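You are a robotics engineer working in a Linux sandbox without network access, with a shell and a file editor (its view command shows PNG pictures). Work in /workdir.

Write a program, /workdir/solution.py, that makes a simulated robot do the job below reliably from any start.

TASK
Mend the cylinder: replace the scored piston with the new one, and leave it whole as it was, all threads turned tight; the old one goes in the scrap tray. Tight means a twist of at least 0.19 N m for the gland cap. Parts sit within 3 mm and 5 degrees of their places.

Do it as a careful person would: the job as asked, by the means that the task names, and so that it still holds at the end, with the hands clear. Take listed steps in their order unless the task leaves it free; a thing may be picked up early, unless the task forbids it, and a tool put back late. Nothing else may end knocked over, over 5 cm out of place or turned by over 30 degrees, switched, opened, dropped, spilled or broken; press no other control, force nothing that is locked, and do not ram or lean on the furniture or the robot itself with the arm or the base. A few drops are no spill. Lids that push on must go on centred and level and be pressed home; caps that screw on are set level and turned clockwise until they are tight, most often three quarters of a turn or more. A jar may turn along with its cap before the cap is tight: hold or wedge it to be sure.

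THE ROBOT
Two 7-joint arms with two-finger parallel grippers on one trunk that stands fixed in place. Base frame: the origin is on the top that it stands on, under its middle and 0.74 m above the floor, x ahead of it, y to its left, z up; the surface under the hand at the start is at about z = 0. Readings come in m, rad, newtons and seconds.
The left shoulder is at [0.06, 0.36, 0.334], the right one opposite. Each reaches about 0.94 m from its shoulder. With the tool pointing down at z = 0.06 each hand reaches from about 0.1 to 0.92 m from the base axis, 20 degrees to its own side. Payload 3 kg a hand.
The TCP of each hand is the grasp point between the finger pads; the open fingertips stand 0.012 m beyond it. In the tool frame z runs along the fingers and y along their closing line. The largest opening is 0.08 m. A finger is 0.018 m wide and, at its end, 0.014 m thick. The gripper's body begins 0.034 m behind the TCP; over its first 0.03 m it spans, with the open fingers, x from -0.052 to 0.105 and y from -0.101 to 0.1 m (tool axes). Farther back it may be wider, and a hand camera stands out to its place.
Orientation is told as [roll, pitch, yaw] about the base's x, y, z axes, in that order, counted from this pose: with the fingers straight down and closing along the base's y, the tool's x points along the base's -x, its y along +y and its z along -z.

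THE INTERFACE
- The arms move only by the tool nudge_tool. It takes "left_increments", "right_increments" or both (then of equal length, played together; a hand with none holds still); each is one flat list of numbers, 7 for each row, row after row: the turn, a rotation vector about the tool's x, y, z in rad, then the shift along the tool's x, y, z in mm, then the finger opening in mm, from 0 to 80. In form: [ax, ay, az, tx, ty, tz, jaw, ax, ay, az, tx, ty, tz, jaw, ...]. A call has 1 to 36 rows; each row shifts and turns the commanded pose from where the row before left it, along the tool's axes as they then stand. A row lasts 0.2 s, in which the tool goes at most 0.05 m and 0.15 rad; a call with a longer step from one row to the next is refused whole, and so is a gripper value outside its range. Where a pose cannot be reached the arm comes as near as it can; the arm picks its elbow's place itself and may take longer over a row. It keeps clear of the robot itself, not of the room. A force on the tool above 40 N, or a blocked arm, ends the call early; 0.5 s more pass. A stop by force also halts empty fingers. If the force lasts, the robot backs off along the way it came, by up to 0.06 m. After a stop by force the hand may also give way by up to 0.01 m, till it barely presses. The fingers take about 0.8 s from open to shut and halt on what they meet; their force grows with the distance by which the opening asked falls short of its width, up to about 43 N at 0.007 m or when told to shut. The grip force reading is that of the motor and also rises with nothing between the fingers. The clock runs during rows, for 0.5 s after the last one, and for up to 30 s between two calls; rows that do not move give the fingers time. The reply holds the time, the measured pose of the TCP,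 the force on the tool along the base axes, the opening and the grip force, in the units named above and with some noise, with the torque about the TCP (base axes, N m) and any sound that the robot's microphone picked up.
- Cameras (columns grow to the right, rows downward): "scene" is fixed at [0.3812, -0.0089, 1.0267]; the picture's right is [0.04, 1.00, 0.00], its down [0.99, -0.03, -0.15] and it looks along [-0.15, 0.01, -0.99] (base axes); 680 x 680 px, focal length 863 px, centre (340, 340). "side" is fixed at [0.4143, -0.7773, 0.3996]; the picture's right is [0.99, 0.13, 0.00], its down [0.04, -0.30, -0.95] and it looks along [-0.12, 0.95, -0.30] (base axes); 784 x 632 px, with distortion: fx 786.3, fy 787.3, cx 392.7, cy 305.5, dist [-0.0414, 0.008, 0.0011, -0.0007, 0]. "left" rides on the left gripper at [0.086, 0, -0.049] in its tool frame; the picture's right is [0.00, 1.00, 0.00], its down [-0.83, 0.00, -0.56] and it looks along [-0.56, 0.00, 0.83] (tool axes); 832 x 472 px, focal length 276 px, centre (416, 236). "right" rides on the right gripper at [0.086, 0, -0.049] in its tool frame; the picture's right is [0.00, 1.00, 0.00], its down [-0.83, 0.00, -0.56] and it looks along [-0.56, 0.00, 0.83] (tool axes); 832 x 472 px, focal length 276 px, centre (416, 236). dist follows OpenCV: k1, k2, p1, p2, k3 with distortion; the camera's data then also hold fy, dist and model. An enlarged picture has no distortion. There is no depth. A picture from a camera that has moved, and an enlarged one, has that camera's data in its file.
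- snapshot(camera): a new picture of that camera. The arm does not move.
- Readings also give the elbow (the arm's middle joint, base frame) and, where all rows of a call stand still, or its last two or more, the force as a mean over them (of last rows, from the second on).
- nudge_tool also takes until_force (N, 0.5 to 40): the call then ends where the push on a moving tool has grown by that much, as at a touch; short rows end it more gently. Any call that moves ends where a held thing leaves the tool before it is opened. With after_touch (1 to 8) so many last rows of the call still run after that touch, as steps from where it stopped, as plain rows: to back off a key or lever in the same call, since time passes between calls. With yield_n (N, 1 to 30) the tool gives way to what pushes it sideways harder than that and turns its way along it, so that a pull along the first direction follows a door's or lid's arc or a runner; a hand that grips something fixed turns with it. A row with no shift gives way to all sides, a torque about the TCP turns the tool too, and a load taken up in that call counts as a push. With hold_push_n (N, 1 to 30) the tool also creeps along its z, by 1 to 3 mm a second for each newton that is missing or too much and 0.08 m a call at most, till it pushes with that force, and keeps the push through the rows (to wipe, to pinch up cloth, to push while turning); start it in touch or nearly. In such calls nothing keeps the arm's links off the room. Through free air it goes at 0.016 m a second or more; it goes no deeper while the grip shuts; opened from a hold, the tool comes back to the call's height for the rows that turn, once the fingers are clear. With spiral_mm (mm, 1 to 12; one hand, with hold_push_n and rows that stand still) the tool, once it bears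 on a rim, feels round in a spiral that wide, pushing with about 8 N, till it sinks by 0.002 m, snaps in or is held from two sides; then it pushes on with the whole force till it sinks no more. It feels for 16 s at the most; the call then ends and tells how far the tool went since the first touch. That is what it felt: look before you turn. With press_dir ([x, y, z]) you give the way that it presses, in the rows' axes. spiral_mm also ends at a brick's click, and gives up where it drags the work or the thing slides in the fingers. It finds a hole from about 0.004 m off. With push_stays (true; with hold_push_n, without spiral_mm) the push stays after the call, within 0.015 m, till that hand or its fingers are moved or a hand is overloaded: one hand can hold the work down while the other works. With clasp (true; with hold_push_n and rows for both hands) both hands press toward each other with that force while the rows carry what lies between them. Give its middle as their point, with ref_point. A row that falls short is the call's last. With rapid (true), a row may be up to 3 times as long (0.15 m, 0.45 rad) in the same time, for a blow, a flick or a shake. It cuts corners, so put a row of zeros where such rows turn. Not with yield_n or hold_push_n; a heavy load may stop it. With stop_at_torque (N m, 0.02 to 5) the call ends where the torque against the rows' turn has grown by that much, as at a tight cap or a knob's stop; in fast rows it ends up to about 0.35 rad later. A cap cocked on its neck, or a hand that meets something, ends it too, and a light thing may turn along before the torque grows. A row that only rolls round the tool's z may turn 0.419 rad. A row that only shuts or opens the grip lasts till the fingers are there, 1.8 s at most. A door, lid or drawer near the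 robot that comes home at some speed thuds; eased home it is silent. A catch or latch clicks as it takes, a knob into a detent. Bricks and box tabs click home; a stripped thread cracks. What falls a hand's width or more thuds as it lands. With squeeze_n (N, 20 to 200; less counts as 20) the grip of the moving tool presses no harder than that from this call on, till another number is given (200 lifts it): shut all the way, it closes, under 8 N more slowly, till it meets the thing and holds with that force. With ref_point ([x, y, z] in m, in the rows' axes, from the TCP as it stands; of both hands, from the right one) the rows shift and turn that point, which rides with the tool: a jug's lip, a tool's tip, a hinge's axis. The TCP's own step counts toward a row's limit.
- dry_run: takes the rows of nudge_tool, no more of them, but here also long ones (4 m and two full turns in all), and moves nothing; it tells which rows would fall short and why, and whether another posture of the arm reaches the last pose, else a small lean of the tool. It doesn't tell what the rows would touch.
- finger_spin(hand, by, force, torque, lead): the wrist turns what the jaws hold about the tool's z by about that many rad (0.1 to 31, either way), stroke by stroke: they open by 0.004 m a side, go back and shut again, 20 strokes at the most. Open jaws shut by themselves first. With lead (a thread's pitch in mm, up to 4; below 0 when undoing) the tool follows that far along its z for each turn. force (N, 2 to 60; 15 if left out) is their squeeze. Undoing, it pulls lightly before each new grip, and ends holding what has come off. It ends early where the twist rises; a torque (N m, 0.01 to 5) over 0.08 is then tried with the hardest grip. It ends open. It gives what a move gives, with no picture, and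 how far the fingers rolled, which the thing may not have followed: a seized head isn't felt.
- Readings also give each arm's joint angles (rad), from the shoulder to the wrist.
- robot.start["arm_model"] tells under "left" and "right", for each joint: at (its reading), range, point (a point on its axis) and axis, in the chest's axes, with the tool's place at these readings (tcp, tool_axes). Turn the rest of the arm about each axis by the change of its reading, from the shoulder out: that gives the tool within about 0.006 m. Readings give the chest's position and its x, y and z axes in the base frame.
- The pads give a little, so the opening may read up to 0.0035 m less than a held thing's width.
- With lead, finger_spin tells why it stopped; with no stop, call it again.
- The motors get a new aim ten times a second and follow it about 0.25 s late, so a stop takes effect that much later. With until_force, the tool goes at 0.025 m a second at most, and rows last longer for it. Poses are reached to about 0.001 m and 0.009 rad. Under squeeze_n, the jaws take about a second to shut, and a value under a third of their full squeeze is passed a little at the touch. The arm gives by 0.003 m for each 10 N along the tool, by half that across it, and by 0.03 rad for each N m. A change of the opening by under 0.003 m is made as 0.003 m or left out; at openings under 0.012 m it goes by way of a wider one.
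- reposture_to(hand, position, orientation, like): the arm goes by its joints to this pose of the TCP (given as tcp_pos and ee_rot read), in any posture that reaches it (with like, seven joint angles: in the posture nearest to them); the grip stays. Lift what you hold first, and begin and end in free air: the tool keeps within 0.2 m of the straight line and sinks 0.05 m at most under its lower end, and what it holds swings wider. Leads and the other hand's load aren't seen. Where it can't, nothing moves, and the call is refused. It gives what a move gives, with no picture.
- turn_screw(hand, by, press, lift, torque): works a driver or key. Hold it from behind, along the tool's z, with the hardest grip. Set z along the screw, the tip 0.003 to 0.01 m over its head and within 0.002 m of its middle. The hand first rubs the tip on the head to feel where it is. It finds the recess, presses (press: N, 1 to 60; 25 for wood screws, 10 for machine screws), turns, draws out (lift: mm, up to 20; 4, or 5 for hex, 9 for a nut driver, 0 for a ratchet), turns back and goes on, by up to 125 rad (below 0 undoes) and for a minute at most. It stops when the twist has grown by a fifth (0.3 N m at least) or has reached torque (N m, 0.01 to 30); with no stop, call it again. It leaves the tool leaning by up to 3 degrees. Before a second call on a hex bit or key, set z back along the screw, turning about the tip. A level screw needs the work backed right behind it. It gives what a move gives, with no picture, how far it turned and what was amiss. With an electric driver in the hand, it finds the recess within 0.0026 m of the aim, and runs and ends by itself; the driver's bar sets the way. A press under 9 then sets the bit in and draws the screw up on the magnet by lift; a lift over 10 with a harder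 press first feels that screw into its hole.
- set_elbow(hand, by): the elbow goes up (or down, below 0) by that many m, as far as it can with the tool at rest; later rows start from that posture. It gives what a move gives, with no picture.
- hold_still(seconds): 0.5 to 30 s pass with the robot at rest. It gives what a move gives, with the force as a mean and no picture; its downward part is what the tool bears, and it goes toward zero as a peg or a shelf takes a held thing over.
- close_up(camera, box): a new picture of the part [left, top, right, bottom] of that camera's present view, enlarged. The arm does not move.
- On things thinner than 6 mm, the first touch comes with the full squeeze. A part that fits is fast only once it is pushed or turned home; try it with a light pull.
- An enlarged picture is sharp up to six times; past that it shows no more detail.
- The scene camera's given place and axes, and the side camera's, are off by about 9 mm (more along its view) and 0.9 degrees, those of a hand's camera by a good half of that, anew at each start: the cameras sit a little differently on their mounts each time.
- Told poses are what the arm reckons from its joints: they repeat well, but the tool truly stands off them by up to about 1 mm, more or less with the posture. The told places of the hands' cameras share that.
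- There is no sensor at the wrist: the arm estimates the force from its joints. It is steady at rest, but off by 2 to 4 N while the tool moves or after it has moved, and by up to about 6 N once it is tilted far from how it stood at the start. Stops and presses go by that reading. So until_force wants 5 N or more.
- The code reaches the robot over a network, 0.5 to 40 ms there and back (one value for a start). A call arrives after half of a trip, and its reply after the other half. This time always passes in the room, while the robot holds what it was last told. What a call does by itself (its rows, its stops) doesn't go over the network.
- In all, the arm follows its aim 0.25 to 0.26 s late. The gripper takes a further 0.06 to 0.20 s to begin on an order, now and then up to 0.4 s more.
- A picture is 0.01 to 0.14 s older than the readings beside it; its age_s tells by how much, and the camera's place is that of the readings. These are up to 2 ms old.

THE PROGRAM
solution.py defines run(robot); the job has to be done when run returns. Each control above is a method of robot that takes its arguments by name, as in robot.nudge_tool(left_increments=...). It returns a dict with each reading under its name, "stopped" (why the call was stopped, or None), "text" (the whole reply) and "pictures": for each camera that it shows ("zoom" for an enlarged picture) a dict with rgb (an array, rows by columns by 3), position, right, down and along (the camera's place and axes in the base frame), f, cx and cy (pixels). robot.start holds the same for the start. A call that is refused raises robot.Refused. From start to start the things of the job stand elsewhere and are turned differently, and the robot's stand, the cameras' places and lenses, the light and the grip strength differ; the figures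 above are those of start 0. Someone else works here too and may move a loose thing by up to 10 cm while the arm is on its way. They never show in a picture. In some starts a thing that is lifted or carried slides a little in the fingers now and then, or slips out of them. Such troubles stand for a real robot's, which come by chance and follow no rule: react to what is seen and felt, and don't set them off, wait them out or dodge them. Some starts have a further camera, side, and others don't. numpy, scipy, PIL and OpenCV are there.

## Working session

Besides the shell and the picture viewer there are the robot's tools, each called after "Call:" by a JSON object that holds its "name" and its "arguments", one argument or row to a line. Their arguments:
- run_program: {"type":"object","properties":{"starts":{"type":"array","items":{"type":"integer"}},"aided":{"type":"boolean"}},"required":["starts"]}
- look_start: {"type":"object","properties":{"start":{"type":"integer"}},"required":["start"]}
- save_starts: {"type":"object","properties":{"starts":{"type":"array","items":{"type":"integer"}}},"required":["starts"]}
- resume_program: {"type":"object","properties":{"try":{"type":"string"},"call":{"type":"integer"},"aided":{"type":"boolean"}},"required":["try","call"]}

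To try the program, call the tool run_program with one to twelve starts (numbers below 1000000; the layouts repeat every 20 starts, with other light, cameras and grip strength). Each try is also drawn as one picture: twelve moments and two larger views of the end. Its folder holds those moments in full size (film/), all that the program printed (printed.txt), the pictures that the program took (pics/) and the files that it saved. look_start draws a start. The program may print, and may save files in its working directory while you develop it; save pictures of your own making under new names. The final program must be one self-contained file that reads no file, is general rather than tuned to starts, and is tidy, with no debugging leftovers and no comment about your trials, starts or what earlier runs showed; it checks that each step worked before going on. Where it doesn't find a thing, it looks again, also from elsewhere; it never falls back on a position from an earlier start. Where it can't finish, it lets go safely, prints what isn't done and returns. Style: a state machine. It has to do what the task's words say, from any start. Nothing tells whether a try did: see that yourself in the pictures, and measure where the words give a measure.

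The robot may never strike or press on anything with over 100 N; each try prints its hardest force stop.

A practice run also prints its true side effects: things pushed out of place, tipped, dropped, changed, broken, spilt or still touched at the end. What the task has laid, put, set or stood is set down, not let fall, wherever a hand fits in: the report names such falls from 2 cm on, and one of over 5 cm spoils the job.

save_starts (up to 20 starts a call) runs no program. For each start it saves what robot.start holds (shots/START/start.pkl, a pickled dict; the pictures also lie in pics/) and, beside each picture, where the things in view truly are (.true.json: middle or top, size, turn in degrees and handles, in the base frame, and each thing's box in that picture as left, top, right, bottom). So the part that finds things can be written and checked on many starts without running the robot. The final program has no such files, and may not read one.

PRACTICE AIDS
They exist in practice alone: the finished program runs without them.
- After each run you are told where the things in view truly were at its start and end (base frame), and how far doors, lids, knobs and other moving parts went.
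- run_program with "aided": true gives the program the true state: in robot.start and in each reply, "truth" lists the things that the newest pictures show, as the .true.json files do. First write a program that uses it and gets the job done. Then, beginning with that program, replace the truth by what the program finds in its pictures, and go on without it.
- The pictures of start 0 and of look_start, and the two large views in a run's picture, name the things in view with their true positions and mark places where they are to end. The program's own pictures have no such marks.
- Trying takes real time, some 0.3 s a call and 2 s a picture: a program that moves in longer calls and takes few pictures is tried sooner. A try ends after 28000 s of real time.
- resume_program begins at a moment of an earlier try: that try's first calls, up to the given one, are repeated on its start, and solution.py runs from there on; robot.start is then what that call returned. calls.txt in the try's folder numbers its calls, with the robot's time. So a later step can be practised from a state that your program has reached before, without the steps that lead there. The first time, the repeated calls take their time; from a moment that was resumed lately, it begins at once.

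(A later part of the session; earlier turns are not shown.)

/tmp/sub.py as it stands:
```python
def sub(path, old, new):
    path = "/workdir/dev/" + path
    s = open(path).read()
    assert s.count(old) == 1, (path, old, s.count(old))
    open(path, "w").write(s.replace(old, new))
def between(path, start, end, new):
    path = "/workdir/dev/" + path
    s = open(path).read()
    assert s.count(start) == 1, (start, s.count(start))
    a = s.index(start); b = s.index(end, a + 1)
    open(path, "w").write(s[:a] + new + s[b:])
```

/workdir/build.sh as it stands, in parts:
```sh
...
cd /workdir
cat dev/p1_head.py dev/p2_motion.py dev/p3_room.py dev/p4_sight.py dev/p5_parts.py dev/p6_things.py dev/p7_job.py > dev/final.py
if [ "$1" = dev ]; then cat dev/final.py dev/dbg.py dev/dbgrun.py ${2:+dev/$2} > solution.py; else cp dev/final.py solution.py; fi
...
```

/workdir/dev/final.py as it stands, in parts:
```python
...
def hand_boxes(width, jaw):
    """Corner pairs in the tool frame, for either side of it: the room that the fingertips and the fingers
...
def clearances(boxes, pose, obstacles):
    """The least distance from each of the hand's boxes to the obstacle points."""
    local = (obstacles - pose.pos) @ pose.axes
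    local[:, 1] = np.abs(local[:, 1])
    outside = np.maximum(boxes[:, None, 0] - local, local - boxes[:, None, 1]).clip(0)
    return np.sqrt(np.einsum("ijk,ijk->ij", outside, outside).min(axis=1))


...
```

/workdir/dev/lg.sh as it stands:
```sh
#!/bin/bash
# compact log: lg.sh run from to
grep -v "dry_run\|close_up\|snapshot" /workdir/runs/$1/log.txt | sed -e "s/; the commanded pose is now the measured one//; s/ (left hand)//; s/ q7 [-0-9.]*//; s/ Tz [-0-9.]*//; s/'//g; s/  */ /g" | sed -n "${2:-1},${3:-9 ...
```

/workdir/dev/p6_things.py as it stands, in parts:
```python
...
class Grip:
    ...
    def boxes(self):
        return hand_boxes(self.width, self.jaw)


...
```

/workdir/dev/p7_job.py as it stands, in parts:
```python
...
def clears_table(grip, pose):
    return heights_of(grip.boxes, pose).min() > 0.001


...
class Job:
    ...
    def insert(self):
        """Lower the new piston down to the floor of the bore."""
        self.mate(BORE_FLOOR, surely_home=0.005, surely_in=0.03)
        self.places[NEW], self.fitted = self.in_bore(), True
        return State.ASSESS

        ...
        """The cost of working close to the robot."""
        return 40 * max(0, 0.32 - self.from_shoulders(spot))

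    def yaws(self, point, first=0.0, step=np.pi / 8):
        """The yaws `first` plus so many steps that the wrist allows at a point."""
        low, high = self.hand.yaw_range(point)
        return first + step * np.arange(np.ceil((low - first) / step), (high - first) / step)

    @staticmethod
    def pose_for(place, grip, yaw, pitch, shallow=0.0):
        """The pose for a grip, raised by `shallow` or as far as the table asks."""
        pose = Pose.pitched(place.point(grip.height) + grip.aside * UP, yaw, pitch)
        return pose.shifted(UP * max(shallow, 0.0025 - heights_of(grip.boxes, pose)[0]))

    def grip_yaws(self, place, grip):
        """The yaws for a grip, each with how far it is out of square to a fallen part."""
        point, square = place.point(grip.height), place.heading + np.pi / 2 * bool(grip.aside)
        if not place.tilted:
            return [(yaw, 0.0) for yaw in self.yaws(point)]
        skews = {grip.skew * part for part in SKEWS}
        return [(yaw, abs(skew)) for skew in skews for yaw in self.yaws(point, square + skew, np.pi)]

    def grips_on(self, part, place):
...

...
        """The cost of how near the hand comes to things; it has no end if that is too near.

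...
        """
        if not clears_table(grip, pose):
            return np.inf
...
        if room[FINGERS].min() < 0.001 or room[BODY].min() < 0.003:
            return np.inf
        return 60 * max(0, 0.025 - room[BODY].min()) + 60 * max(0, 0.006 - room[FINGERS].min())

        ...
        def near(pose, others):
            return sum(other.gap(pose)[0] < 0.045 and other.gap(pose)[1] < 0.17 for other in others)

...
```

Call:
{"name": "run_program", "arguments": {
  "starts": [100,101,102,103,104,105,106,107,108,109,110,111],
  "aided": true
}}

```text
start 100: the program ran to its end; ended at 1174 s after 766 calls; force stops 0; side effects: none; picture: runs/022_start100/film.png
truly, at the start (base frame, m): new piston middle [0.381, -0.172, 0.047], turned 179.0 degrees; gland cap middle [0.285, 0.0, 0.087], turned -90.0 degrees; scored piston middle [0.285, 0.0, 0.073], turned -90.0 degrees; scrap tray top [0.32, 0.22, 0.004], turned -90.0 degrees; leaflet middle [0.601, -0.064, 0.133], turned -71.0 degrees; scrap tray middle [0.32, 0.22, 0.018], turned -90.0 degrees
truly, at the end (base frame, m): new piston middle [0.285, 0.0, 0.073], turned 179.0 degrees; gland cap middle [0.42, -0.08, 0.013], turned 169.0 degrees; scored piston middle [0.339, 0.222, 0.051], turned -90.0 degrees; scrap tray top [0.32, 0.22, 0.004], turned -90.0 degrees; leaflet middle [0.601, -0.064, 0.133], turned -71.0 degrees; scrap tray middle [0.32, 0.22, 0.018], turned -90.0 degrees
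and cap
SEAT: the hand has no way to get there with the gland cap
SEAT: the hand has no way to get there with the gland cap
SEAT: the hand has no way to get there with the gland cap
SEAT: the hand has no way to get there with the gland cap
SEAT: the hand has no way to get there with the gland cap
SEAT: the hand has no way to get there with the gland cap
SEAT: the hand has no way to get there with the gland cap
SEAT: the hand has no way to get there with the gland cap
TAKE: stopped in row 4 (left hand): the held thing left the tool; the commanded pose is now the measured one
SEAT: the hand has no way to get there with the gland cap
SEAT: the hand has no way to get there with the gland cap
TAKE: stopped in row 6 (left hand): the held thing left the tool; the commanded pose is now the measured one
TAKE: stopped in row 8 (left hand): the held thing left the tool; the commanded pose is now the measured one
SEAT: the hand has no way to get there with the gland cap
ASSESS: stopped in row 11 (left hand): the held thing left the tool; the commanded pose is now the measured one
TAKE: stopped in row 5 (left hand): the held thing left the tool; the commanded pose is now the measured one
SEAT: the hand has no way to get there with the gland cap
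SEAT: the hand has no way to get there with the gland cap
SEAT: the hand has no way to get there with the gland cap
SEAT: the hand has no way to get there with the gland cap
SEAT: the hand has no way to get there with the gland cap
SEAT: the hand has no way to get there with the gland cap
Not finished: the cap has not been put back and tightened.
prep asse meas unsc put_ asse take scra asse take inse asse take seat reco asse put_ asse take reco asse take seat reco asse put_ asse take seat reco asse put_ asse take seat reco asse put_ asse take seat reco asse put_ asse take seat reco asse put_ asse take seat reco asse put_ asse take seat reco asse put_ asse take seat reco asse put_ asse take seat reco asse put_ asse take seat reco asse put_ asse take seat reco asse put_ asse take seat reco asse put_ asse take seat reco asse put_ asse take seat reco asse put_ asse take reco asse take seat reco asse put_ asse take seat reco asse put_ asse take reco asse take reco asse take put_ asse take put_ asse take seat reco asse reco asse take reco asse take seat reco asse put_ asse take seat reco asse put_ asse take seat reco asse put_ asse take seat reco asse put_ asse take seat reco asse put_ asse take seat reco put_ reco calls 766 t 1173.7

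start 101: the program ran to its end; ended at 1206 s after 830 calls; force stops 0; side effects: none; picture: runs/022_start101/film.png
truly, at the start (base frame, m): new piston middle [0.256, -0.097, 0.047], turned 63.0 degrees; gland cap middle [0.335, 0.0, 0.087], turned -90.0 degrees; scored piston middle [0.335, 0.0, 0.073], turned -90.0 degrees; scrap tray top [0.37, 0.22, 0.004], turned -90.0 degrees; leaflet middle [0.623, -0.053, 0.133], turned -101.0 degrees; scrap tray middle [0.37, 0.22, 0.018], turned -90.0 degrees
truly, at the end (base frame, m): new piston middle [0.335, 0.0, 0.073], turned 63.0 degrees; gland cap middle [0.179, -0.001, 0.013], turned -15.0 degrees; scored piston middle [0.373, 0.22, 0.051], turned -90.0 degrees; scrap tray top [0.37, 0.22, 0.004], turned -90.0 degrees; scrap tray middle [0.37, 0.22, 0.018], turned -90.0 degrees; leaflet middle [0.623, -0.053, 0.133], turned -101.0 degrees
 way to get there with the gland cap
SEAT: the hand has no way to get there with the gland cap
SEAT: the hand has no way to get there with the gland cap
SEAT: the hand has no way to get there with the gland cap
SEAT: the hand has no way to get there with the gland cap
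SEAT: the hand has no way to get there with the gland cap
SEAT: the hand has no way to get there with the gland cap
SEAT: the hand has no way to get there with the gland cap
SEAT: the hand has no way to get there with the gland cap
SEAT: the hand has no way to get there with the gland cap
SEAT: the hand has no way to get there with the gland cap
SEAT: the hand has no way to get there with the gland cap
SEAT: the hand has no way to get there with the gland cap
SEAT: the hand has no way to get there with the gland cap
SEAT: the hand has no way to get there with the gland cap
SEAT: the hand has no way to get there with the gland cap
SEAT: the hand has no way to get there with the gland cap
SEAT: the hand has no way to get there with the gland cap
SEAT: the hand has no way to get there with the gland cap
SEAT: the hand has no way to get there with the gland cap
SEAT: the hand has no way to get there with the gland cap
SEAT: the hand has no way to get there with the gland cap
SEAT: the hand has no way to get there with the gland cap
SEAT: the hand has no way to get there with the gland cap
SEAT: the hand has no way to get there with the gland cap
SEAT: the hand has no way to get there with the gland cap
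Not finished: the cap has not been put back and tightened.
prep asse reco asse meas unsc put_ asse take scra asse take inse asse take seat reco asse put_ asse take seat reco asse put_ asse take seat reco asse put_ asse take seat reco asse put_ asse take seat reco asse put_ asse take seat reco asse put_ asse take seat reco asse put_ asse take seat reco asse put_ asse take seat reco asse put_ asse take seat reco asse put_ asse take seat reco asse put_ asse take seat reco asse put_ asse take seat reco asse put_ asse take seat reco asse put_ asse take seat reco asse put_ asse take seat reco asse put_ asse take seat reco asse put_ asse take seat reco asse put_ asse take seat reco asse put_ asse take seat reco asse put_ asse take seat reco asse put_ asse take seat reco asse put_ asse take seat reco asse put_ asse take seat reco asse put_ asse take seat reco asse put_ asse take seat reco asse put_ asse take seat reco asse put_ asse take seat reco asse put_ asse take seat reco put_ reco calls 830 t 1206.4

start 102: the program ran to its end; ended at 1122 s after 770 calls; force stops 0; side effects: none; picture: runs/022_start102/film.png
truly, at the start (base frame, m): new piston middle [0.226, -0.187, 0.047], turned -146.0 degrees; gland cap middle [0.285, 0.0, 0.087], turned -90.0 degrees; scored piston middle [0.285, 0.0, 0.073], turned -90.0 degrees; scrap tray top [0.32, 0.22, 0.004], turned -90.0 degrees; leaflet middle [0.557, -0.1, 0.133], turned -107.0 degrees
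truly, at the end (base frame, m): new piston middle [0.285, 0.0, 0.073], turned -146.0 degrees; gland cap middle [0.3, -0.159, 0.013], turned -124.0 degrees; scored piston middle [0.342, 0.221, 0.051], turned -90.0 degrees; scrap tray top [0.32, 0.22, 0.004], turned -90.0 degrees; leaflet middle [0.557, -0.1, 0.133], turned -107.0 degrees; scrap tray middle [0.32, 0.22, 0.018], turned -90.0 degrees
 no way to get there with the gland cap
TAKE: stopped in row 6 (left hand): the held thing left the tool; the commanded pose is now the measured one
SEAT: the hand has no way to get there with the gland cap
SEAT: the hand has no way to get there with the gland cap
SEAT: the hand has no way to get there with the gland cap
SEAT: the hand has no way to get there with the gland cap
SEAT: the hand has no way to get there with the gland cap
SEAT: the hand has no way to get there with the gland cap
SEAT: the hand has no way to get there with the gland cap
SEAT: the hand has no way to get there with the gland cap
SEAT: the hand has no way to get there with the gland cap
SEAT: the hand has no way to get there with the gland cap
SEAT: the hand has no way to get there with the gland cap
SEAT: the hand has no way to get there with the gland cap
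SEAT: the hand has no way to get there with the gland cap
SEAT: the hand has no way to get there with the gland cap
SEAT: the hand has no way to get there with the gland cap
SEAT: the hand has no way to get there with the gland cap
SEAT: the hand has no way to get there with the gland cap
SEAT: the hand has no way to get there with the gland cap
TAKE: stopped in row 4 (left hand): the held thing left the tool; the commanded pose is now the measured one
TAKE: stopped in row 5 (left hand): the held thing left the tool; the commanded pose is now the measured one
SEAT: the hand has no way to get there with the gland cap
SEAT: the hand has no way to get there with the gland cap
Not finished: the cap has not been put back and tightened.
prep asse meas unsc put_ asse take scra asse take inse asse take reco asse take seat reco asse put_ asse take seat reco asse put_ asse take seat reco asse put_ asse take seat reco asse put_ asse take seat reco asse put_ asse take seat reco asse put_ asse take reco asse take seat reco asse put_ asse take seat reco asse put_ asse take seat reco asse put_ asse take seat reco asse put_ asse take seat reco asse put_ asse take seat reco asse put_ asse take seat reco asse put_ asse take seat reco asse put_ asse take seat reco asse put_ asse take seat reco asse put_ asse take seat reco asse put_ asse take seat reco asse put_ asse take seat reco asse put_ asse take seat reco asse put_ asse take seat reco asse put_ asse take seat reco asse put_ asse take seat reco asse put_ asse take seat reco asse put_ asse take reco asse take reco asse take seat reco asse put_ asse take seat reco put_ reco calls 770 t 1122.4

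start 103: the program ran to its end; ended at 1152 s after 806 calls; force stops 0; side effects: none; picture: runs/022_start103/film.png
truly, at the start (base frame, m): new piston middle [0.276, -0.196, 0.047], turned 123.0 degrees; gland cap middle [0.335, -0.05, 0.087], turned -90.0 degrees; scored piston middle [0.335, -0.05, 0.073], turned -90.0 degrees; scrap tray top [0.37, 0.17, 0.004], turned -90.0 degrees; leaflet middle [0.594, -0.018, 0.133], turned -75.0 degrees; scrap tray middle [0.37, 0.17, 0.018], turned -90.0 degrees
truly, at the end (base frame, m): new piston middle [0.335, -0.05, 0.073], turned 124.0 degrees; gland cap middle [0.182, -0.04, 0.013], turned -1.0 degrees; scored piston middle [0.373, 0.174, 0.051], turned -90.0 degrees; scrap tray top [0.37, 0.17, 0.004], turned -90.0 degrees; scrap tray middle [0.37, 0.17, 0.018], turned -90.0 degrees; leaflet middle [0.594, -0.018, 0.133], turned -75.0 degrees
 no way to get there with the gland cap
SEAT: the hand has no way to get there with the gland cap
SEAT: the hand has no way to get there with the gland cap
SEAT: the hand has no way to get there with the gland cap
SEAT: the hand has no way to get there with the gland cap
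TAKE: stopped in row 4 (left hand): the held thing left the tool; the commanded pose is now the measured one
SEAT: the hand has no way to get there with the gland cap
SEAT: the hand has no way to get there with the gland cap
SEAT: the hand has no way to get there with the gland cap
SEAT: the hand has no way to get there with the gland cap
SEAT: the hand has no way to get there with the gland cap
SEAT: the hand has no way to get there with the gland cap
SEAT: the hand has no way to get there with the gland cap
SEAT: the hand has no way to get there with the gland cap
SEAT: the hand has no way to get there with the gland cap
SEAT: the hand has no way to get there with the gland cap
SEAT: the hand has no way to get there with the gland cap
SEAT: the hand has no way to get there with the gland cap
TAKE: stopped in row 5 (left hand): the held thing left the tool; the commanded pose is now the measured one
SEAT: the hand has no way to get there with the gland cap
SEAT: the hand has no way to get there with the gland cap
SEAT: the hand has no way to get there with the gland cap
TAKE: stopped in row 5 (left hand): the held thing left the tool; the commanded pose is now the measured one
SEAT: the hand has no way to get there with the gland cap
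Not finished: the cap has not been put back and tightened.
prep asse meas unsc put_ asse take scra asse take inse asse take seat reco asse put_ asse take seat reco asse put_ asse take reco asse take seat reco asse put_ asse take seat reco asse put_ asse take seat reco asse put_ asse take seat reco asse put_ asse take seat reco asse put_ asse take seat reco asse put_ asse take seat reco asse put_ asse take seat reco asse put_ asse take reco asse take seat reco asse put_ asse take seat reco asse put_ asse take seat reco asse put_ asse take seat reco asse put_ asse take seat reco asse put_ asse take seat reco asse put_ asse take seat reco asse put_ asse take seat reco asse put_ asse take seat reco asse put_ asse take seat reco asse put_ asse take seat reco asse put_ asse take seat reco asse put_ asse take reco asse take seat reco asse put_ asse take seat reco asse put_ asse take seat reco asse put_ asse take reco asse take seat reco put_ reco calls 806 t 1152.2

start 104: the program ran to its end; ended at 1162 s after 833 calls; force stops 0; side effects: none; picture: runs/022_start104/film.png
truly, at the start (base frame, m): new piston middle [0.174, -0.254, 0.047], turned -82.0 degrees; gland cap middle [0.285, -0.1, 0.087], turned -90.0 degrees; scored piston middle [0.285, -0.1, 0.073], turned -90.0 degrees; scrap tray top [0.32, 0.12, 0.004], turned -90.0 degrees; leaflet middle [0.555, -0.104, 0.133], turned -77.0 degrees; scrap tray middle [0.32, 0.12, 0.018], turned -90.0 degrees
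truly, at the end (base frame, m): new piston middle [0.285, -0.1, 0.073], turned -81.0 degrees; gland cap middle [0.181, 0.041, 0.013], turned -65.0 degrees; scored piston middle [0.324, 0.124, 0.051], turned -90.0 degrees; scrap tray top [0.32, 0.12, 0.004], turned -90.0 degrees; scrap tray middle [0.32, 0.12, 0.018], turned -90.0 degrees; leaflet middle [0.555, -0.104, 0.133], turned -77.0 degrees
ith the gland cap
TAKE: stopped in row 8 (left hand): the held thing left the tool; the commanded pose is now the measured one
SEAT: the hand has no way to get there with the gland cap
SEAT: the hand has no way to get there with the gland cap
SEAT: the hand has no way to get there with the gland cap
SEAT: the hand has no way to get there with the gland cap
SEAT: the hand has no way to get there with the gland cap
SEAT: the hand has no way to get there with the gland cap
SEAT: the hand has no way to get there with the gland cap
SEAT: the hand has no way to get there with the gland cap
SEAT: the hand has no way to get there with the gland cap
SEAT: the hand has no way to get there with the gland cap
SEAT: the hand has no way to get there with the gland cap
SEAT: the hand has no way to get there with the gland cap
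SEAT: the hand has no way to get there with the gland cap
SEAT: the hand has no way to get there with the gland cap
SEAT: the hand has no way to get there with the gland cap
SEAT: the hand has no way to get there with the gland cap
SEAT: the hand has no way to get there with the gland cap
SEAT: the hand has no way to get there with the gland cap
SEAT: the hand has no way to get there with the gland cap
SEAT: the hand has no way to get there with the gland cap
TAKE: stopped in row 4 (left hand): the held thing left the tool; the commanded pose is now the measured one
SEAT: the hand has no way to get there with the gland cap
SEAT: the hand has no way to get there with the gland cap
Not finished: the cap has not been put back and tightened.
prep asse meas unsc put_ asse take scra asse take inse asse take seat reco asse put_ asse take seat reco asse put_ asse take seat reco asse put_ asse take reco asse take seat reco asse put_ asse take seat reco asse put_ asse take reco asse take seat reco asse put_ asse take seat reco asse put_ asse take seat reco asse put_ asse take seat reco asse put_ asse take seat reco asse put_ asse take seat reco asse put_ asse take seat reco asse put_ asse take seat reco asse put_ asse take seat reco asse put_ asse take seat reco asse put_ asse take seat reco asse put_ asse take seat reco asse put_ asse take seat reco asse put_ asse take seat reco asse put_ asse take seat reco asse put_ asse take seat reco asse put_ asse take seat reco asse put_ asse take seat reco asse put_ asse take seat reco asse put_ asse take seat reco asse put_ asse take reco asse take seat reco asse put_ asse take seat reco put_ reco calls 833 t 1162.3

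start 105: the program ran to its end; ended at 1519 s after 942 calls; force stops 0; side effects: none; picture: runs/022_start105/film.png
truly, at the start (base frame, m): new piston middle [0.34, -0.274, 0.047], turned -86.0 degrees; gland cap middle [0.235, -0.1, 0.087], turned -90.0 degrees; scored piston middle [0.235, -0.1, 0.073], turned -90.0 degrees; scrap tray top [0.27, 0.12, 0.004], turned -90.0 degrees; leaflet middle [0.54, -0.179, 0.133], turned -99.0 degrees
truly, at the end (base frame, m): new piston middle [0.235, -0.1, 0.073], turned -86.0 degrees; gland cap middle [0.34, -0.24, 0.013], turned -169.0 degrees; scored piston middle [0.268, 0.124, 0.051], turned -90.0 degrees; leaflet middle [0.54, -0.179, 0.133], turned -99.0 degrees; scrap tray middle [0.27, 0.12, 0.018], turned -90.0 degrees
n row 4 (left hand): the held thing left the tool; the commanded pose is now the measured one
SEAT: the hand has no way to get there with the gland cap
SEAT: the hand has no way to get there with the gland cap
SEAT: the hand has no way to get there with the gland cap
SEAT: the hand has no way to get there with the gland cap
SEAT: the hand has no way to get there with the gland cap
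SEAT: the hand has no way to get there with the gland cap
TAKE: stopped in row 8 (left hand): the held thing left the tool; the commanded pose is now the measured one
SEAT: the hand has no way to get there with the gland cap
SEAT: the hand has no way to get there with the gland cap
SEAT: the hand has no way to get there with the gland cap
SEAT: the hand has no way to get there with the gland cap
SEAT: the hand has no way to get there with the gland cap
SEAT: the hand has no way to get there with the gland cap
SEAT: the hand has no way to get there with the gland cap
SEAT: the hand has no way to get there with the gland cap
SEAT: the hand has no way to get there with the gland cap
SEAT: the hand has no way to get there with the gland cap
TAKE: stopped in row 5 (left hand): the held thing left the tool; the commanded pose is now the measured one
SEAT: the hand has no way to get there with the gland cap
SEAT: the hand has no way to get there with the gland cap
SEAT: the hand has no way to get there with the gland cap
SEAT: the hand has no way to get there with the gland cap
Not finished: the cap has not been put back and tightened.
prep asse meas unsc put_ reco asse take scra asse take inse asse take put_ asse take put_ asse take reco asse take seat reco asse put_ asse take seat reco asse put_ asse take seat reco asse put_ asse take seat reco asse put_ asse take reco asse take take put_ asse take reco asse take put_ asse take seat reco asse put_ asse take seat reco asse put_ asse take put_ asse take seat reco asse put_ asse take seat reco asse put_ asse take seat reco asse put_ asse take seat reco asse put_ asse take reco asse take seat reco asse put_ asse take seat reco asse put_ asse take seat reco asse put_ asse take seat reco asse put_ asse take seat reco asse put_ asse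 take seat reco asse put_ asse take seat reco asse put_ asse take seat reco asse put_ asse take put_ asse take seat reco asse put_ asse take seat reco asse put_ asse take reco asse take seat reco asse put_ asse take seat reco asse put_ asse take seat reco asse put_ asse take seat reco put_ reco calls 942 t 1519.0

start 106: the program ran to its end; ended at 1161 s after 765 calls; force stops 0; side effects: none; picture: runs/022_start106/film.png
truly, at the start (base frame, m): new piston middle [0.286, -0.237, 0.047], turned -153.0 degrees; gland cap middle [0.285, 0.0, 0.087], turned -90.0 degrees; scored piston middle [0.285, 0.0, 0.073], turned -90.0 degrees; scrap tray top [0.32, 0.22, 0.004], turned -90.0 degrees; leaflet middle [0.6, 0.05, 0.133], turned -106.0 degrees; scrap tray middle [0.32, 0.22, 0.018], turned -90.0 degrees
truly, at the end (base frame, m): new piston middle [0.285, 0.0, 0.073], turned -152.0 degrees; gland cap middle [0.34, -0.16, 0.013], turned -71.0 degrees; scored piston middle [0.339, 0.223, 0.051], turned -90.0 degrees; scrap tray top [0.32, 0.22, 0.004], turned -90.0 degrees; leaflet middle [0.6, 0.05, 0.133], turned -106.0 degrees; scrap tray middle [0.32, 0.22, 0.018], turned -90.0 degrees
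to get there with the gland cap
SEAT: the hand has no way to get there with the gland cap
SEAT: the hand has no way to get there with the gland cap
SEAT: the hand has no way to get there with the gland cap
SEAT: the hand has no way to get there with the gland cap
SEAT: the hand has no way to get there with the gland cap
SEAT: the hand has no way to get there with the gland cap
SEAT: the hand has no way to get there with the gland cap
SEAT: the hand has no way to get there with the gland cap
SEAT: the hand has no way to get there with the gland cap
SEAT: the hand has no way to get there with the gland cap
SEAT: the hand has no way to get there with the gland cap
SEAT: the hand has no way to get there with the gland cap
SEAT: the hand has no way to get there with the gland cap
SEAT: the hand has no way to get there with the gland cap
SEAT: the hand has no way to get there with the gland cap
SEAT: the hand has no way to get there with the gland cap
SEAT: the hand has no way to get there with the gland cap
SEAT: the hand has no way to get there with the gland cap
SEAT: the hand has no way to get there with the gland cap
SEAT: the hand has no way to get there with the gland cap
SEAT: the hand has no way to get there with the gland cap
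SEAT: the hand has no way to get there with the gland cap
SEAT: the hand has no way to get there with the gland cap
SEAT: the hand has no way to get there with the gland cap
SEAT: the hand has no way to get there with the gland cap
Not finished: the cap has not been put back and tightened.
prep asse meas unsc put_ asse take scra asse take reco asse take inse asse take seat reco asse put_ asse take seat reco asse put_ asse take seat reco asse put_ asse take seat reco asse put_ asse take seat reco asse put_ asse take seat reco asse put_ asse take seat reco asse put_ asse take seat reco asse put_ asse take seat reco asse put_ asse take seat reco asse put_ asse take seat reco asse put_ asse take seat reco asse put_ asse take seat reco asse put_ asse take seat reco asse put_ asse take seat reco asse put_ asse take seat reco asse put_ asse take seat reco asse put_ asse take seat reco asse put_ asse take seat reco asse put_ asse take seat reco asse put_ asse take seat reco asse put_ asse take seat reco asse put_ asse take seat reco asse put_ asse take seat reco asse put_ asse take seat reco asse put_ asse take seat reco asse put_ asse take seat reco asse put_ asse take seat reco asse put_ asse take seat reco put_ reco calls 765 t 1160.8

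start 107: the program ran to its end; ended at 1517 s after 981 calls; force stops 0; side effects: none; picture: runs/022_start107/film.png
truly, at the start (base frame, m): new piston middle [0.313, -0.177, 0.047], turned 158.0 degrees; gland cap middle [0.335, -0.05, 0.087], turned -90.0 degrees; scored piston middle [0.335, -0.05, 0.073], turned -90.0 degrees; scrap tray top [0.37, 0.17, 0.004], turned -90.0 degrees; leaflet middle [0.644, 0.017, 0.133], turned -92.0 degrees; scrap tray middle [0.37, 0.17, 0.018], turned -90.0 degrees
truly, at the end (base frame, m): new piston middle [0.335, -0.05, 0.073], turned -101.0 degrees; gland cap middle [0.18, -0.039, 0.013], turned 120.0 degrees; scored piston middle [0.374, 0.173, 0.051], turned -92.0 degrees; scrap tray top [0.37, 0.17, 0.004], turned -90.0 degrees; scrap tray middle [0.37, 0.17, 0.018], turned -90.0 degrees
to get there with the gland cap
SEAT: the hand has no way to get there with the gland cap
SEAT: the hand has no way to get there with the gland cap
SEAT: the hand has no way to get there with the gland cap
SEAT: the hand has no way to get there with the gland cap
TAKE: the gland cap is not where it was
TAKE: the gland cap is not where it was
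SEAT: the hand has no way to get there with the gland cap
SEAT: the hand has no way to get there with the gland cap
TAKE: stopped in row 6 (left hand): the held thing left the tool; the commanded pose is now the measured one
SEAT: the hand has no way to get there with the gland cap
SEAT: the hand has no way to get there with the gland cap
SEAT: the hand has no way to get there with the gland cap
SEAT: the hand has no way to get there with the gland cap
TAKE: stopped in row 6 (left hand): the held thing left the tool; the commanded pose is now the measured one
SEAT: the hand has no way to get there with the gland cap
ASSESS: stopped in row 8 (left hand): the held thing left the tool; the commanded pose is now the measured one
SEAT: the hand has no way to get there with the gland cap
SEAT: the hand has no way to get there with the gland cap
TAKE: stopped in row 6 (left hand): the held thing left the tool; the commanded pose is now the measured one
TAKE: stopped in row 5 (left hand): the held thing left the tool; the commanded pose is now the measured one
SEAT: the hand has no way to get there with the gland cap
SEAT: the hand has no way to get there with the gland cap
SEAT: the hand has no way to get there with the gland cap
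Not finished: the cap has not been put back and tightened.
prep asse meas unsc put_ asse take reco asse take reco asse take scra asse take reco asse take put_ asse take reco asse take reco asse take put_ reco asse put_ asse take inse asse take seat reco asse put_ asse take seat reco asse put_ asse take seat reco asse put_ asse take seat reco asse put_ asse take seat reco asse put_ asse take reco asse take reco asse take seat reco asse put_ asse take seat reco asse put_ asse take reco asse take seat reco asse put_ asse take seat reco asse put_ asse take seat reco asse put_ asse take put_ asse take seat reco asse put_ asse take reco asse take seat reco asse reco asse take put_ asse take put_ asse take seat reco asse put_ asse take seat reco asse put_ asse take reco asse take put_ asse take reco asse take seat reco asse put_ asse take seat reco asse put_ asse take seat reco put_ reco calls 981 t 1516.7

start 108: the program ran to its end; ended at 1155 s after 836 calls; force stops 0; side effects: none; picture: runs/022_start108/film.png
truly, at the start (base frame, m): new piston middle [0.373, -0.07, 0.047], turned 2.0 degrees; gland cap middle [0.285, 0.05, 0.087], turned -90.0 degrees; scored piston middle [0.285, 0.05, 0.073], turned -90.0 degrees; scrap tray top [0.32, 0.27, 0.004], turned -90.0 degrees; leaflet middle [0.556, 0.114, 0.133], turned -90.0 degrees; scrap tray middle [0.32, 0.27, 0.018], turned -90.0 degrees
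truly, at the end (base frame, m): new piston middle [0.285, 0.05, 0.073], turned 2.0 degrees; gland cap middle [0.301, -0.122, 0.013], turned -124.0 degrees; scored piston middle [0.341, 0.242, 0.051], turned -91.0 degrees; scrap tray top [0.32, 0.27, 0.004], turned -90.0 degrees; leaflet middle [0.556, 0.114, 0.133], turned -90.0 degrees; scrap tray middle [0.32, 0.27, 0.018], turned -90.0 degrees
ith the gland cap
SEAT: the hand has no way to get there with the gland cap
TAKE: stopped in row 5 (left hand): the held thing left the tool; the commanded pose is now the measured one
SEAT: the hand has no way to get there with the gland cap
SEAT: the hand has no way to get there with the gland cap
SEAT: the hand has no way to get there with the gland cap
SEAT: the hand has no way to get there with the gland cap
SEAT: the hand has no way to get there with the gland cap
SEAT: the hand has no way to get there with the gland cap
TAKE: stopped in row 6 (left hand): the held thing left the tool; the commanded pose is now the measured one
SEAT: the hand has no way to get there with the gland cap
SEAT: the hand has no way to get there with the gland cap
SEAT: the hand has no way to get there with the gland cap
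SEAT: the hand has no way to get there with the gland cap
SEAT: the hand has no way to get there with the gland cap
SEAT: the hand has no way to get there with the gland cap
SEAT: the hand has no way to get there with the gland cap
SEAT: the hand has no way to get there with the gland cap
SEAT: the hand has no way to get there with the gland cap
SEAT: the hand has no way to get there with the gland cap
SEAT: the hand has no way to get there with the gland cap
SEAT: the hand has no way to get there with the gland cap
SEAT: the hand has no way to get there with the gland cap
SEAT: the hand has no way to get there with the gland cap
SEAT: the hand has no way to get there with the gland cap
Not finished: the cap has not been put back and tightened.
prep asse meas unsc put_ asse take scra asse take inse asse take reco asse take seat reco asse put_ asse take seat reco asse put_ asse take seat reco asse put_ asse take seat reco asse put_ asse take seat reco asse put_ asse take seat reco asse put_ asse take reco asse take seat reco asse put_ asse take seat reco asse put_ asse take seat reco asse put_ asse take seat reco asse put_ asse take seat reco asse put_ asse take seat reco asse put_ asse take reco asse take seat reco asse put_ asse take seat reco asse put_ asse take seat reco asse put_ asse take seat reco asse put_ asse take seat reco asse put_ asse take seat reco asse put_ asse take seat reco asse put_ asse take seat reco asse put_ asse take seat reco asse put_ asse take seat reco asse put_ asse take seat reco asse put_ asse take seat reco asse put_ asse take seat reco asse put_ asse take seat reco asse put_ asse take seat reco put_ reco calls 836 t 1155.4

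start 109: the program ran to its end; ended at 1225 s after 788 calls; force stops 0; side effects: none; picture: runs/022_start109/film.png
truly, at the start (base frame, m): new piston middle [0.363, -0.161, 0.047], turned 96.0 degrees; gland cap middle [0.335, -0.05, 0.087], turned -90.0 degrees; scored piston middle [0.335, -0.05, 0.073], turned -90.0 degrees; scrap tray top [0.37, 0.17, 0.004], turned -90.0 degrees; leaflet middle [0.593, -0.168, 0.133], turned -93.0 degrees; scrap tray middle [0.37, 0.17, 0.018], turned -90.0 degrees
truly, at the end (base frame, m): new piston middle [0.335, -0.05, 0.073], turned 96.0 degrees; gland cap middle [0.181, -0.04, 0.013], turned -102.0 degrees; scored piston middle [0.373, 0.172, 0.051], turned -90.0 degrees; scrap tray top [0.37, 0.17, 0.004], turned -90.0 degrees; scrap tray middle [0.37, 0.17, 0.018], turned -90.0 degrees; leaflet middle [0.593, -0.168, 0.133], turned -93.0 degrees
ne
SEAT: the hand has no way to get there with the gland cap
SEAT: the hand has no way to get there with the gland cap
SEAT: the hand has no way to get there with the gland cap
SEAT: the hand has no way to get there with the gland cap
SEAT: the hand has no way to get there with the gland cap
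SEAT: the hand has no way to get there with the gland cap
TAKE: stopped in row 5 (left hand): the held thing left the tool; the commanded pose is now the measured one
SEAT: the hand has no way to get there with the gland cap
SEAT: the hand has no way to get there with the gland cap
SEAT: the hand has no way to get there with the gland cap
TAKE: stopped in row 8 (left hand): the held thing left the tool; the commanded pose is now the measured one
SEAT: the hand has no way to get there with the gland cap
SEAT: the hand has no way to get there with the gland cap
SEAT: the hand has no way to get there with the gland cap
SEAT: the hand has no way to get there with the gland cap
SEAT: the hand has no way to get there with the gland cap
SEAT: the hand has no way to get there with the gland cap
SEAT: the hand has no way to get there with the gland cap
SEAT: the hand has no way to get there with the gland cap
SEAT: the hand has no way to get there with the gland cap
SEAT: the hand has no way to get there with the gland cap
SEAT: the hand has no way to get there with the gland cap
SEAT: the hand has no way to get there with the gland cap
SEAT: the hand has no way to get there with the gland cap
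Not finished: the cap has not been put back and tightened.
prep asse meas unsc put_ asse take scra asse take inse asse take seat reco asse put_ asse take reco asse take put_ asse take put_ asse take seat reco asse put_ asse take seat reco asse put_ asse take seat reco asse put_ asse take reco asse take seat reco asse put_ asse take seat reco asse put_ asse take seat reco asse put_ asse take seat reco asse put_ asse take seat reco asse put_ asse take seat reco asse put_ asse take reco asse take seat reco asse put_ asse take seat reco asse put_ asse take seat reco asse put_ asse take reco asse take seat reco asse put_ asse take seat reco asse put_ asse take seat reco asse put_ asse take seat reco asse put_ asse take seat reco asse put_ asse take seat reco asse put_ asse take seat reco asse put_ asse take seat reco asse put_ asse take seat reco asse put_ asse take seat reco asse put_ asse take seat reco asse put_ asse take seat reco asse put_ asse take seat reco put_ reco calls 788 t 1225.1

start 110: the program ran to its end; ended at 1821 s after 1012 calls; force stops 0; side effects: none; picture: runs/022_start110/film.png
truly, at the start (base frame, m): new piston middle [0.415, -0.124, 0.047], turned 164.0 degrees; gland cap middle [0.335, -0.05, 0.087], turned -90.0 degrees; scored piston middle [0.335, -0.05, 0.073], turned -90.0 degrees; scrap tray top [0.37, 0.17, 0.004], turned -90.0 degrees; leaflet middle [0.594, 0.007, 0.133], turned -83.0 degrees; scrap tray middle [0.37, 0.17, 0.018], turned -90.0 degrees
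truly, at the end (base frame, m): new piston middle [0.335, -0.05, 0.073], turned 164.0 degrees; gland cap middle [0.138, 0.021, 0.013], turned 168.0 degrees; scored piston middle [0.373, 0.174, 0.051], turned -90.0 degrees; scrap tray top [0.37, 0.17, 0.004], turned -90.0 degrees; scrap tray middle [0.37, 0.17, 0.018], turned -90.0 degrees; leaflet middle [0.594, 0.007, 0.133], turned -83.0 degrees
here with the gland cap
SEAT: the hand has no way to get there with the gland cap
TAKE: stopped in row 5 (left hand): the held thing left the tool; the commanded pose is now the measured one
SEAT: the hand has no way to get there with the gland cap
SEAT: the hand has no way to get there with the gland cap
SEAT: the hand has no way to get there with the gland cap
SEAT: the hand has no way to get there with the gland cap
SEAT: the hand has no way to get there with the gland cap
SEAT: the hand has no way to get there with the gland cap
SEAT: the hand has no way to get there with the gland cap
SEAT: the hand has no way to get there with the gland cap
TAKE: the gland cap is not where it was
SEAT: the hand has no way to get there with the gland cap
SEAT: the hand has no way to get there with the gland cap
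TAKE: stopped in row 8 (left hand): the held thing left the tool; the commanded pose is now the measured one
TAKE: stopped in row 5 (left hand): the held thing left the tool; the commanded pose is now the measured one
SEAT: the hand has no way to get there with the gland cap
SEAT: the hand has no way to get there with the gland cap
SEAT: the hand has no way to get there with the gland cap
SEAT: the hand has no way to get there with the gland cap
SEAT: the hand has no way to get there with the gland cap
SEAT: the hand has no way to get there with the gland cap
TAKE: stopped in row 6 (left hand): the held thing left the tool; the commanded pose is now the measured one
Not finished: the cap has not been put back and tightened.
prep asse meas unsc put_ reco asse take scra asse take inse asse take put_ asse take put_ asse take seat reco asse put_ asse take seat reco asse put_ asse take put_ asse take reco asse take seat reco asse put_ asse take seat reco asse put_ asse take seat reco asse put_ asse take seat reco asse put_ asse take put_ asse take seat reco asse put_ asse take reco asse take seat reco asse put_ asse take seat reco asse put_ asse take seat reco asse put_ asse take seat reco asse put_ asse take seat reco asse put_ asse take seat reco asse put_ asse take seat reco asse put_ asse take seat reco asse put_ asse take reco asse take seat reco asse put_ asse take seat reco asse put_ asse take put_ asse take reco asse take reco asse take seat reco asse put_ asse take seat reco asse put_ asse take seat reco asse put_ asse take seat reco asse put_ asse take seat reco asse put_ asse take seat reco asse put_ asse take put_ asse take reco reco calls 1012 t 1821.1

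start 111: the program ran to its end; ended at 1153 s after 757 calls; force stops 0; side effects: none; picture: runs/022_start111/film.png
truly, at the start (base frame, m): new piston middle [0.379, -0.256, 0.047], turned -132.0 degrees; gland cap middle [0.285, -0.1, 0.087], turned -90.0 degrees; scored piston middle [0.285, -0.1, 0.073], turned -90.0 degrees; scrap tray top [0.32, 0.12, 0.004], turned -90.0 degrees; leaflet middle [0.576, -0.061, 0.133], turned -103.0 degrees; scrap tray middle [0.32, 0.12, 0.018], turned -90.0 degrees
truly, at the end (base frame, m): new piston middle [0.285, -0.1, 0.073], turned -131.0 degrees; gland cap middle [0.18, 0.04, 0.013], turned -113.0 degrees; scored piston middle [0.323, 0.122, 0.051], turned -90.0 degrees; scrap tray top [0.32, 0.12, 0.004], turned -90.0 degrees; scrap tray middle [0.32, 0.12, 0.018], turned -90.0 degrees; leaflet middle [0.576, -0.061, 0.133], turned -103.0 degrees
ap
SEAT: the hand has no way to get there with the gland cap
SEAT: the hand has no way to get there with the gland cap
TAKE: stopped in row 5 (left hand): the held thing left the tool; the commanded pose is now the measured one
SEAT: the hand has no way to get there with the gland cap
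TAKE: stopped in row 6 (left hand): the held thing left the tool; the commanded pose is now the measured one
SEAT: the hand has no way to get there with the gland cap
SEAT: the hand has no way to get there with the gland cap
SEAT: the hand has no way to get there with the gland cap
SEAT: the hand has no way to get there with the gland cap
SEAT: the hand has no way to get there with the gland cap
SEAT: the hand has no way to get there with the gland cap
SEAT: the hand has no way to get there with the gland cap
SEAT: the hand has no way to get there with the gland cap
SEAT: the hand has no way to get there with the gland cap
SEAT: the hand has no way to get there with the gland cap
SEAT: the hand has no way to get there with the gland cap
SEAT: the hand has no way to get there with the gland cap
SEAT: the hand has no way to get there with the gland cap
SEAT: the hand has no way to get there with the gland cap
SEAT: the hand has no way to get there with the gland cap
SEAT: the hand has no way to get there with the gland cap
SEAT: the hand has no way to get there with the gland cap
SEAT: the hand has no way to get there with the gland cap
SEAT: the hand has no way to get there with the gland cap
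Not finished: the cap has not been put back and tightened.
prep asse meas unsc put_ asse take scra asse take inse asse take seat reco asse put_ asse take seat reco asse put_ asse take seat reco asse put_ asse take seat reco asse put_ asse take seat reco asse put_ asse take seat reco asse put_ asse take seat reco asse put_ asse take seat reco asse put_ asse take reco asse take seat reco asse put_ asse take reco asse take seat reco asse put_ asse take seat reco asse put_ asse take seat reco asse put_ asse take seat reco asse put_ asse take seat reco asse put_ asse take seat reco asse put_ asse take seat reco asse put_ asse take seat reco asse put_ asse take seat reco asse put_ asse take seat reco asse put_ asse take seat reco asse put_ asse take seat reco asse put_ asse take seat reco asse put_ asse take seat reco asse put_ asse take seat reco asse put_ asse take seat reco asse put_ asse take seat reco asse put_ asse take seat reco asse put_ asse take seat reco put_ reco calls 757 t 1153.1
```

```bash
cd /workdir; cat > /tmp/e6.py <<'E'
import sys; sys.path.insert(0,'/tmp')
from sub import *
sub("p6_things.py", '''        """The room that it takes, with some to spare inward, so that nothing else is caught along with the part."""
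        return hand_boxes(max(0.0, self.width - 0.024), self.jaw)
''', '''        return hand_boxes(self.width, self.jaw)
''')
sub("p7_job.py", '''    @staticmethod
    def crowding(pose, grip, obstacles):
        """The cost of how near the hand comes to things; it has no end if that is too near."""
        if not clears_table(grip, pose):
            return np.inf
        room = clearances(grip.boxes, pose, obstacles)
''', '''    def crowding(self, pose, grip, obstacles):
        """The cost of how near the hand comes to things; it has no end if that is too near.

        Fingers that are yet to shut must have nothing but the part between them.
        """
        if not clears_table(grip, pose):
            return np.inf
        room = clearances(grip.boxes if self.hold else hand_boxes(0, grip.jaw), pose, obstacles)
''')
E
python3 /tmp/e6.py; ./build.sh dev; python3 /tmp/b.py 2>&1 | grep -v "ways\|Stop\|^   [0-9]" | cut -c1-130; head -3 runs/022_start101/printed.txt; head -3 runs/022_start105/printed.txt;  head -3 runs/022_start110/printed.txt; cat runs/022_*/printed.txt | grep -v "^prep\|no way" | sed 's/row [0-9]*/row N/' | cut -c1-110 | sort | uniq -c
```

```text
built
-- new piston [ 0.3225 -0.158   0.0199] [ 0.97  0.17 -0.15]
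    choose  cost 13.90 pos [ 0.4004 -0.1444  0.0145] yaw -0.18 pitch 0.00 grip (0.08, 0.014) then None 
== put_down wanted None cpu 1.1
    choose  cost 11.80 pos [ 0.363  -0.223   0.0156] yaw -0.79 pitch -0.01 grip (0.08, 0.014) then -0.79 
-- new piston [ 0.272 -0.144  0.017] [0.62 0.74 0.27]
    choose  cost 13.80 pos [ 0.2788 -0.1359  0.02  ] yaw -2.27 pitch 0.70 grip (0.011, 0.036) then None 
== put_down wanted None cpu 2.8
    choose  cost 12.45 pos [ 0.3756 -0.2     0.0197] yaw 0.00 pitch 0.28 grip (0.011, 0.036) then -3.14 
-- new piston [ 0.3    -0.3     0.0199] [ 0.97  0.17 -0.15]
    choose  cost 3.97 pos [ 0.3779 -0.2864  0.0172] yaw 0.17 pitch 0.45 grip (0.08, 0.014) then None 
== put_down wanted None cpu 5.5
    choose  cost 5.16 pos [ 0.3386 -0.2     0.0828] yaw 0.00 pitch -1.03 grip (0.08, 0.014) then None 
-- new piston [ 0.276 -0.196  0.   ] [0. 0. 1.]
    choose  cost 0.00 pos [ 0.276 -0.196  0.08 ] yaw 0.00 pitch 0.00 grip (0.08, 0.014) then None 
== put_down wanted None cpu 8.8
    choose  cost 1.66 pos [ 0.34 -0.2   0.08] yaw 0.00 pitch 0.00 grip (0.08, 0.014) then None 
== insert wanted None cpu 9.2
    choose  cost 0.06 pos [ 0.335 -0.05   0.106] yaw 0.00 pitch 0.00 grip (0.08, 0.014) then None 
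-- scored piston [ 0.335 -0.05   0.026] [0. 0. 1.]
    choose  cost 0.06 pos [ 0.335 -0.05   0.106] yaw 0.00 pitch 0.00 grip (0.08, 0.014) then None 
== scrap wanted None cpu 9.4
    choose  cost 0.00 pos [0.37  0.17  0.084] yaw 0.00 pitch 0.00 grip (0.08, 0.014) then None 
-- scored piston [0.3    0.07   0.0199] [ 0.97  0.17 -0.15]
    choose  cost 3.44 pos [0.3107 0.0719 0.0393] yaw -1.40 pitch 0.00 grip (0.011, 0.022) then None 
== scrap wanted None cpu 9.7
    choose  cost 10.00 pos [0.37  0.134 0.043] yaw 0.00 pitch 0.00 grip (0.011, 0.022) then None 
-- gland cap [ 0.3 -0.2  0. ] [0. 0. 1.]
    choose  cost 0.14 pos [ 0.3   -0.2    0.015] yaw -1.18 pitch 0.00 grip (0.015, 0.054) then None 
== put_down wanted None cpu 10.0
    choose  cost 1.55 pos [ 0.18  -0.04   0.015] yaw 0.00 pitch 0.00 grip (0.015, 0.054) then None 
== seat wanted None cpu 10.5
    choose  cost 1.23 pos [ 0.335  -0.05    0.0935] yaw 0.00 pitch 0.00 grip (0.015, 0.054) then None 
-- gland cap [ 0.3   -0.2    0.026] [-0. -0. -1.]
    choose  cost 13.37 pos [ 0.3    -0.2     0.0172] yaw 0.39 pitch -0.45 grip (0.015, 0.054) then None 
== put_down wanted None cpu 10.8
    choose  cost 15.66 pos [ 0.3848 -0.322   0.029 ] yaw -0.39 pitch 0.96 grip (0.015, 0.054) then -3.53 
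-- gland cap [ 0.3   -0.2    0.027] [0.54 0.84 0.  ]
    choose  cost 6.93 pos [ 0.3081 -0.1874  0.027 ] yaw -2.14 pitch 0.00 grip (0.015, 0.054) then None 
== put_down wanted None cpu 12.0
    choose  cost 7.29 pos [ 0.1802 -0.0395  0.0275] yaw -1.96 pitch 0.97 grip (0.015, 0.054) then None 
ASSESS: the cylinder is nowhere to be seen
SEAT: the hand has no way to get there with the gland cap
SEAT: the hand has no way to get there with the gland cap
PUT_DOWN: stopped in row 4 (left hand): the held thing left the tool; the commanded pose is now the measured one
TAKE: the gland cap is not where it was
SEAT: the hand has no way to get there with the gland cap
PUT_DOWN: stopped in row 8 (left hand): the held thing left the tool; the commanded pose is now the measured one
SEAT: the hand has no way to get there with the gland cap
SEAT: the hand has no way to get there with the gland cap
      2 ASSESS: stopped in row N (left hand): the held thing left the tool; the commanded pose is now the measured one
      1 ASSESS: the cylinder is nowhere to be seen
     12 Not finished: the cap has not been put back and tightened.
      2 PUT_DOWN: stopped in row N (left hand): the held thing left the tool; the commanded pose is now the measured o
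      1 PUT_DOWN: the arm fell short
     39 TAKE: stopped in row N (left hand): the held thing left the tool; the commanded pose is now the measured one
      9 TAKE: the gland cap is not where it was
```

```bash
cd /workdir; dev/lg.sh 022_start101 1 40 170
```

```text
== prepare wanted None cpu 0.5
1 r t 3.1 [0.4503, -0.6008, 0.3997] [-0.002, 0.003, -0.494] F [0.6, 0.2, 0.6] op 0.0801 0.1 
== assess wanted None cpu 0.5
2 l t 5.9 [0.2993, -0.0297, 0.36] [-0.002, 0.176, -0.004] F [-0.6, 1.2, -0.8] op 0.0801 0.1 
6 l t 8.0 [0.3597, -0.1997, 0.3397] [0.0, 0.454, 0.0] F [1.7, 0.1, 0.4] op 0.0801 0.1 
10 l t 11.3 [0.4195, 0.2004, 0.341] [-0.002, 0.454, 0.0] F [2.7, -0.1, -1.0] op 0.0801 0.0 
14 l t 13.9 [0.4599, -0.0299, 0.3598] [0.004, 0.647, 0.002] F [2.5, 1.7, 2.4] op 0.0801 0.0 
18 l t 15.9 [0.2996, 0.0304, 0.3406] [0.0, 0.649, 0.0] F [3.7, -1.0, 0.5] op 0.0801 0.0 
 XXX Trouble(the cylinder is nowhere to be seen)
== recover wanted None cpu 2.3
21 l t 17.1 [0.3, 0.0302, 0.3407] [0.0, 0.649, 0.0] F [3.8, -1.1, 0.6] op 0.0801 0.0 
== assess wanted None cpu 2.3
22 l t 18.6 [0.3001, -0.0309, 0.36] [0.0, 0.182, 0.002] F [0.8, 0.7, -0.4] op 0.0801 0.0 
26 l t 20.5 [0.3307, -0.1735, 0.3393] [0.0, 0.456, 0.0] F [1.7, -0.3, 1.8] op 0.0801 0.1 
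30 l t 23.8 [0.3902, 0.2279, 0.34] [-0.003, 0.45, 0.0] F [0.8, -0.5, -0.8] op 0.0801 0.1 
34 l t 26.4 [0.4305, -0.0039, 0.3594] [0.004, 0.651, 0.0] F [2.0, -0.8, 0.3] op 0.0801 0.0 
 cap_on_cylinder foot [ 0.346 -0.0043 0.0858] axis [0. 0. 1.] tilt 0 score 0.90 
 fit_level new piston foot [ 0.3645 -0.0281 0. ] axis [0. 0. 1.] tilt 0 score 0.43 centre [ 0.3645 -0.0281 0.047 ]
 fit_level new piston foot [0.3649 0.016 0. ] axis [0. 0. 1.] tilt 0 score 0.40 centre [0.3649 0.016 0.047 ]
 fit_level new piston foot [ 0.2628 -0.1062 0. ] axis [0. 0. 1.] tilt 0 score 0.75 centre [ 0.2628 -0.1062 0.047 ]
== measure wanted None cpu 4.9
41 l t 30.0 [0.3448, -0.0043, 0.1474] [0.0, 0.0, 0.003] F [-0.1, 1.1, 0.4] op 0.0801 0.1 
42 l t 31.3 [0.3445, -0.0048, 0.1472] [-0.003, 0.0, -1.155] F [0.0, 2.7, 0.8] op 0.0801 0.2 
 cap_on_cylinder foot [0.3341 0.0014 0.092 ] axis [0. 0. 1.] tilt 0 score 0.94 
45 l t 34.3 [0.3448, -0.0043, 0.1469] [0.002, 0.0, 1.984] F [-0.7, 1.1, 0.1] op 0.0801 0.1 
 cap_on_cylinder foot [0.3379 0.0001 0.0915] axis [0. 0. 1.] tilt 0 score 0.95 
== unscrew wanted None cpu 6.2
48 l t 36.5 [0.3358, 0.0002, 0.1467] [0.002, 0.0, 2.347] F [1.4, 0.3, -0.9] op 0.0801 0.1 
 cap_on_cylinder foot [ 0.3366 -0. 0.0749] axis [0. 0. 1.] tilt 0 score 0.94 
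51 l t 38.7 [0.3359, 0.0005, 0.1471] [0.002, 0.0, 1.915] F [0.3, -0.3, -0.4] op 0.07 0.1 
52 l {until_force: 7.0} t 44.2 [0.3359, 0.0008, 0.0912] [0.001, 0.002, 1.913] F [-0.4, 0.7, 0.5] op 0.07 0.0 
53 l {squeeze_n: 200} t 45.9 [0.3351, 0.0003, 0.0911] [0.003, 0.0, 1.915] F [-3.3, 2.1, 1.8] op 0.0539 35.0 
54 l t 49.0 [0.3354, 0.0001, 0.0925] [0.003, 0.0, 0.733] F [-1.3, 0.9, 0.2] op 0.0539 34.8 
55 l t 52.7 [0.3358, 0.0005, 0.0924] [-0.004, 0.004, 1.913] F [-0.9, 0.6, -1.4] op 0.0651 0.0 
56 l {squeeze_n: 200} t 54.4 [0.3351, 0.0, 0.0924] [-0.002, 0.003, 1.922] F [-1.5, -1.8, -0.4] op 0.0539 34.7 
57 l t 57.5 [0.3348, 0.0, 0.0936] [-0.002, 0.003, 0.735] F [-5.0, -0.3, -0.4] op 0.0539 35.1 
58 l t 61.4 [0.336, 0.0008, 0.0937] [-0.005, 0.002, 1.916] F [-0.9, 0.2, -1.0] op 0.0651 0.1 
59 l {squeeze_n: 200} t 62.9 [0.335, -0.0, 0.0938] [-0.003, 0.002, 1.918] F [-1.5, -1.5, -0.8] op 0.0539 34.7 
60 l t 66.1 [0.335, 0.0003, 0.095] [-0.004, 0.0, 0.735] F [-2.8, -3.4, -2.2] op 0.0539 35.4 
61 l {until_force: 10} t 67.5 [0.335, 0.0003, 0.095] [-0.004, 0.0, 0.737] F [-1.1, -0.3, -1.2] op 0.0539 35.2 stopped in row 5: TOUCH 
```

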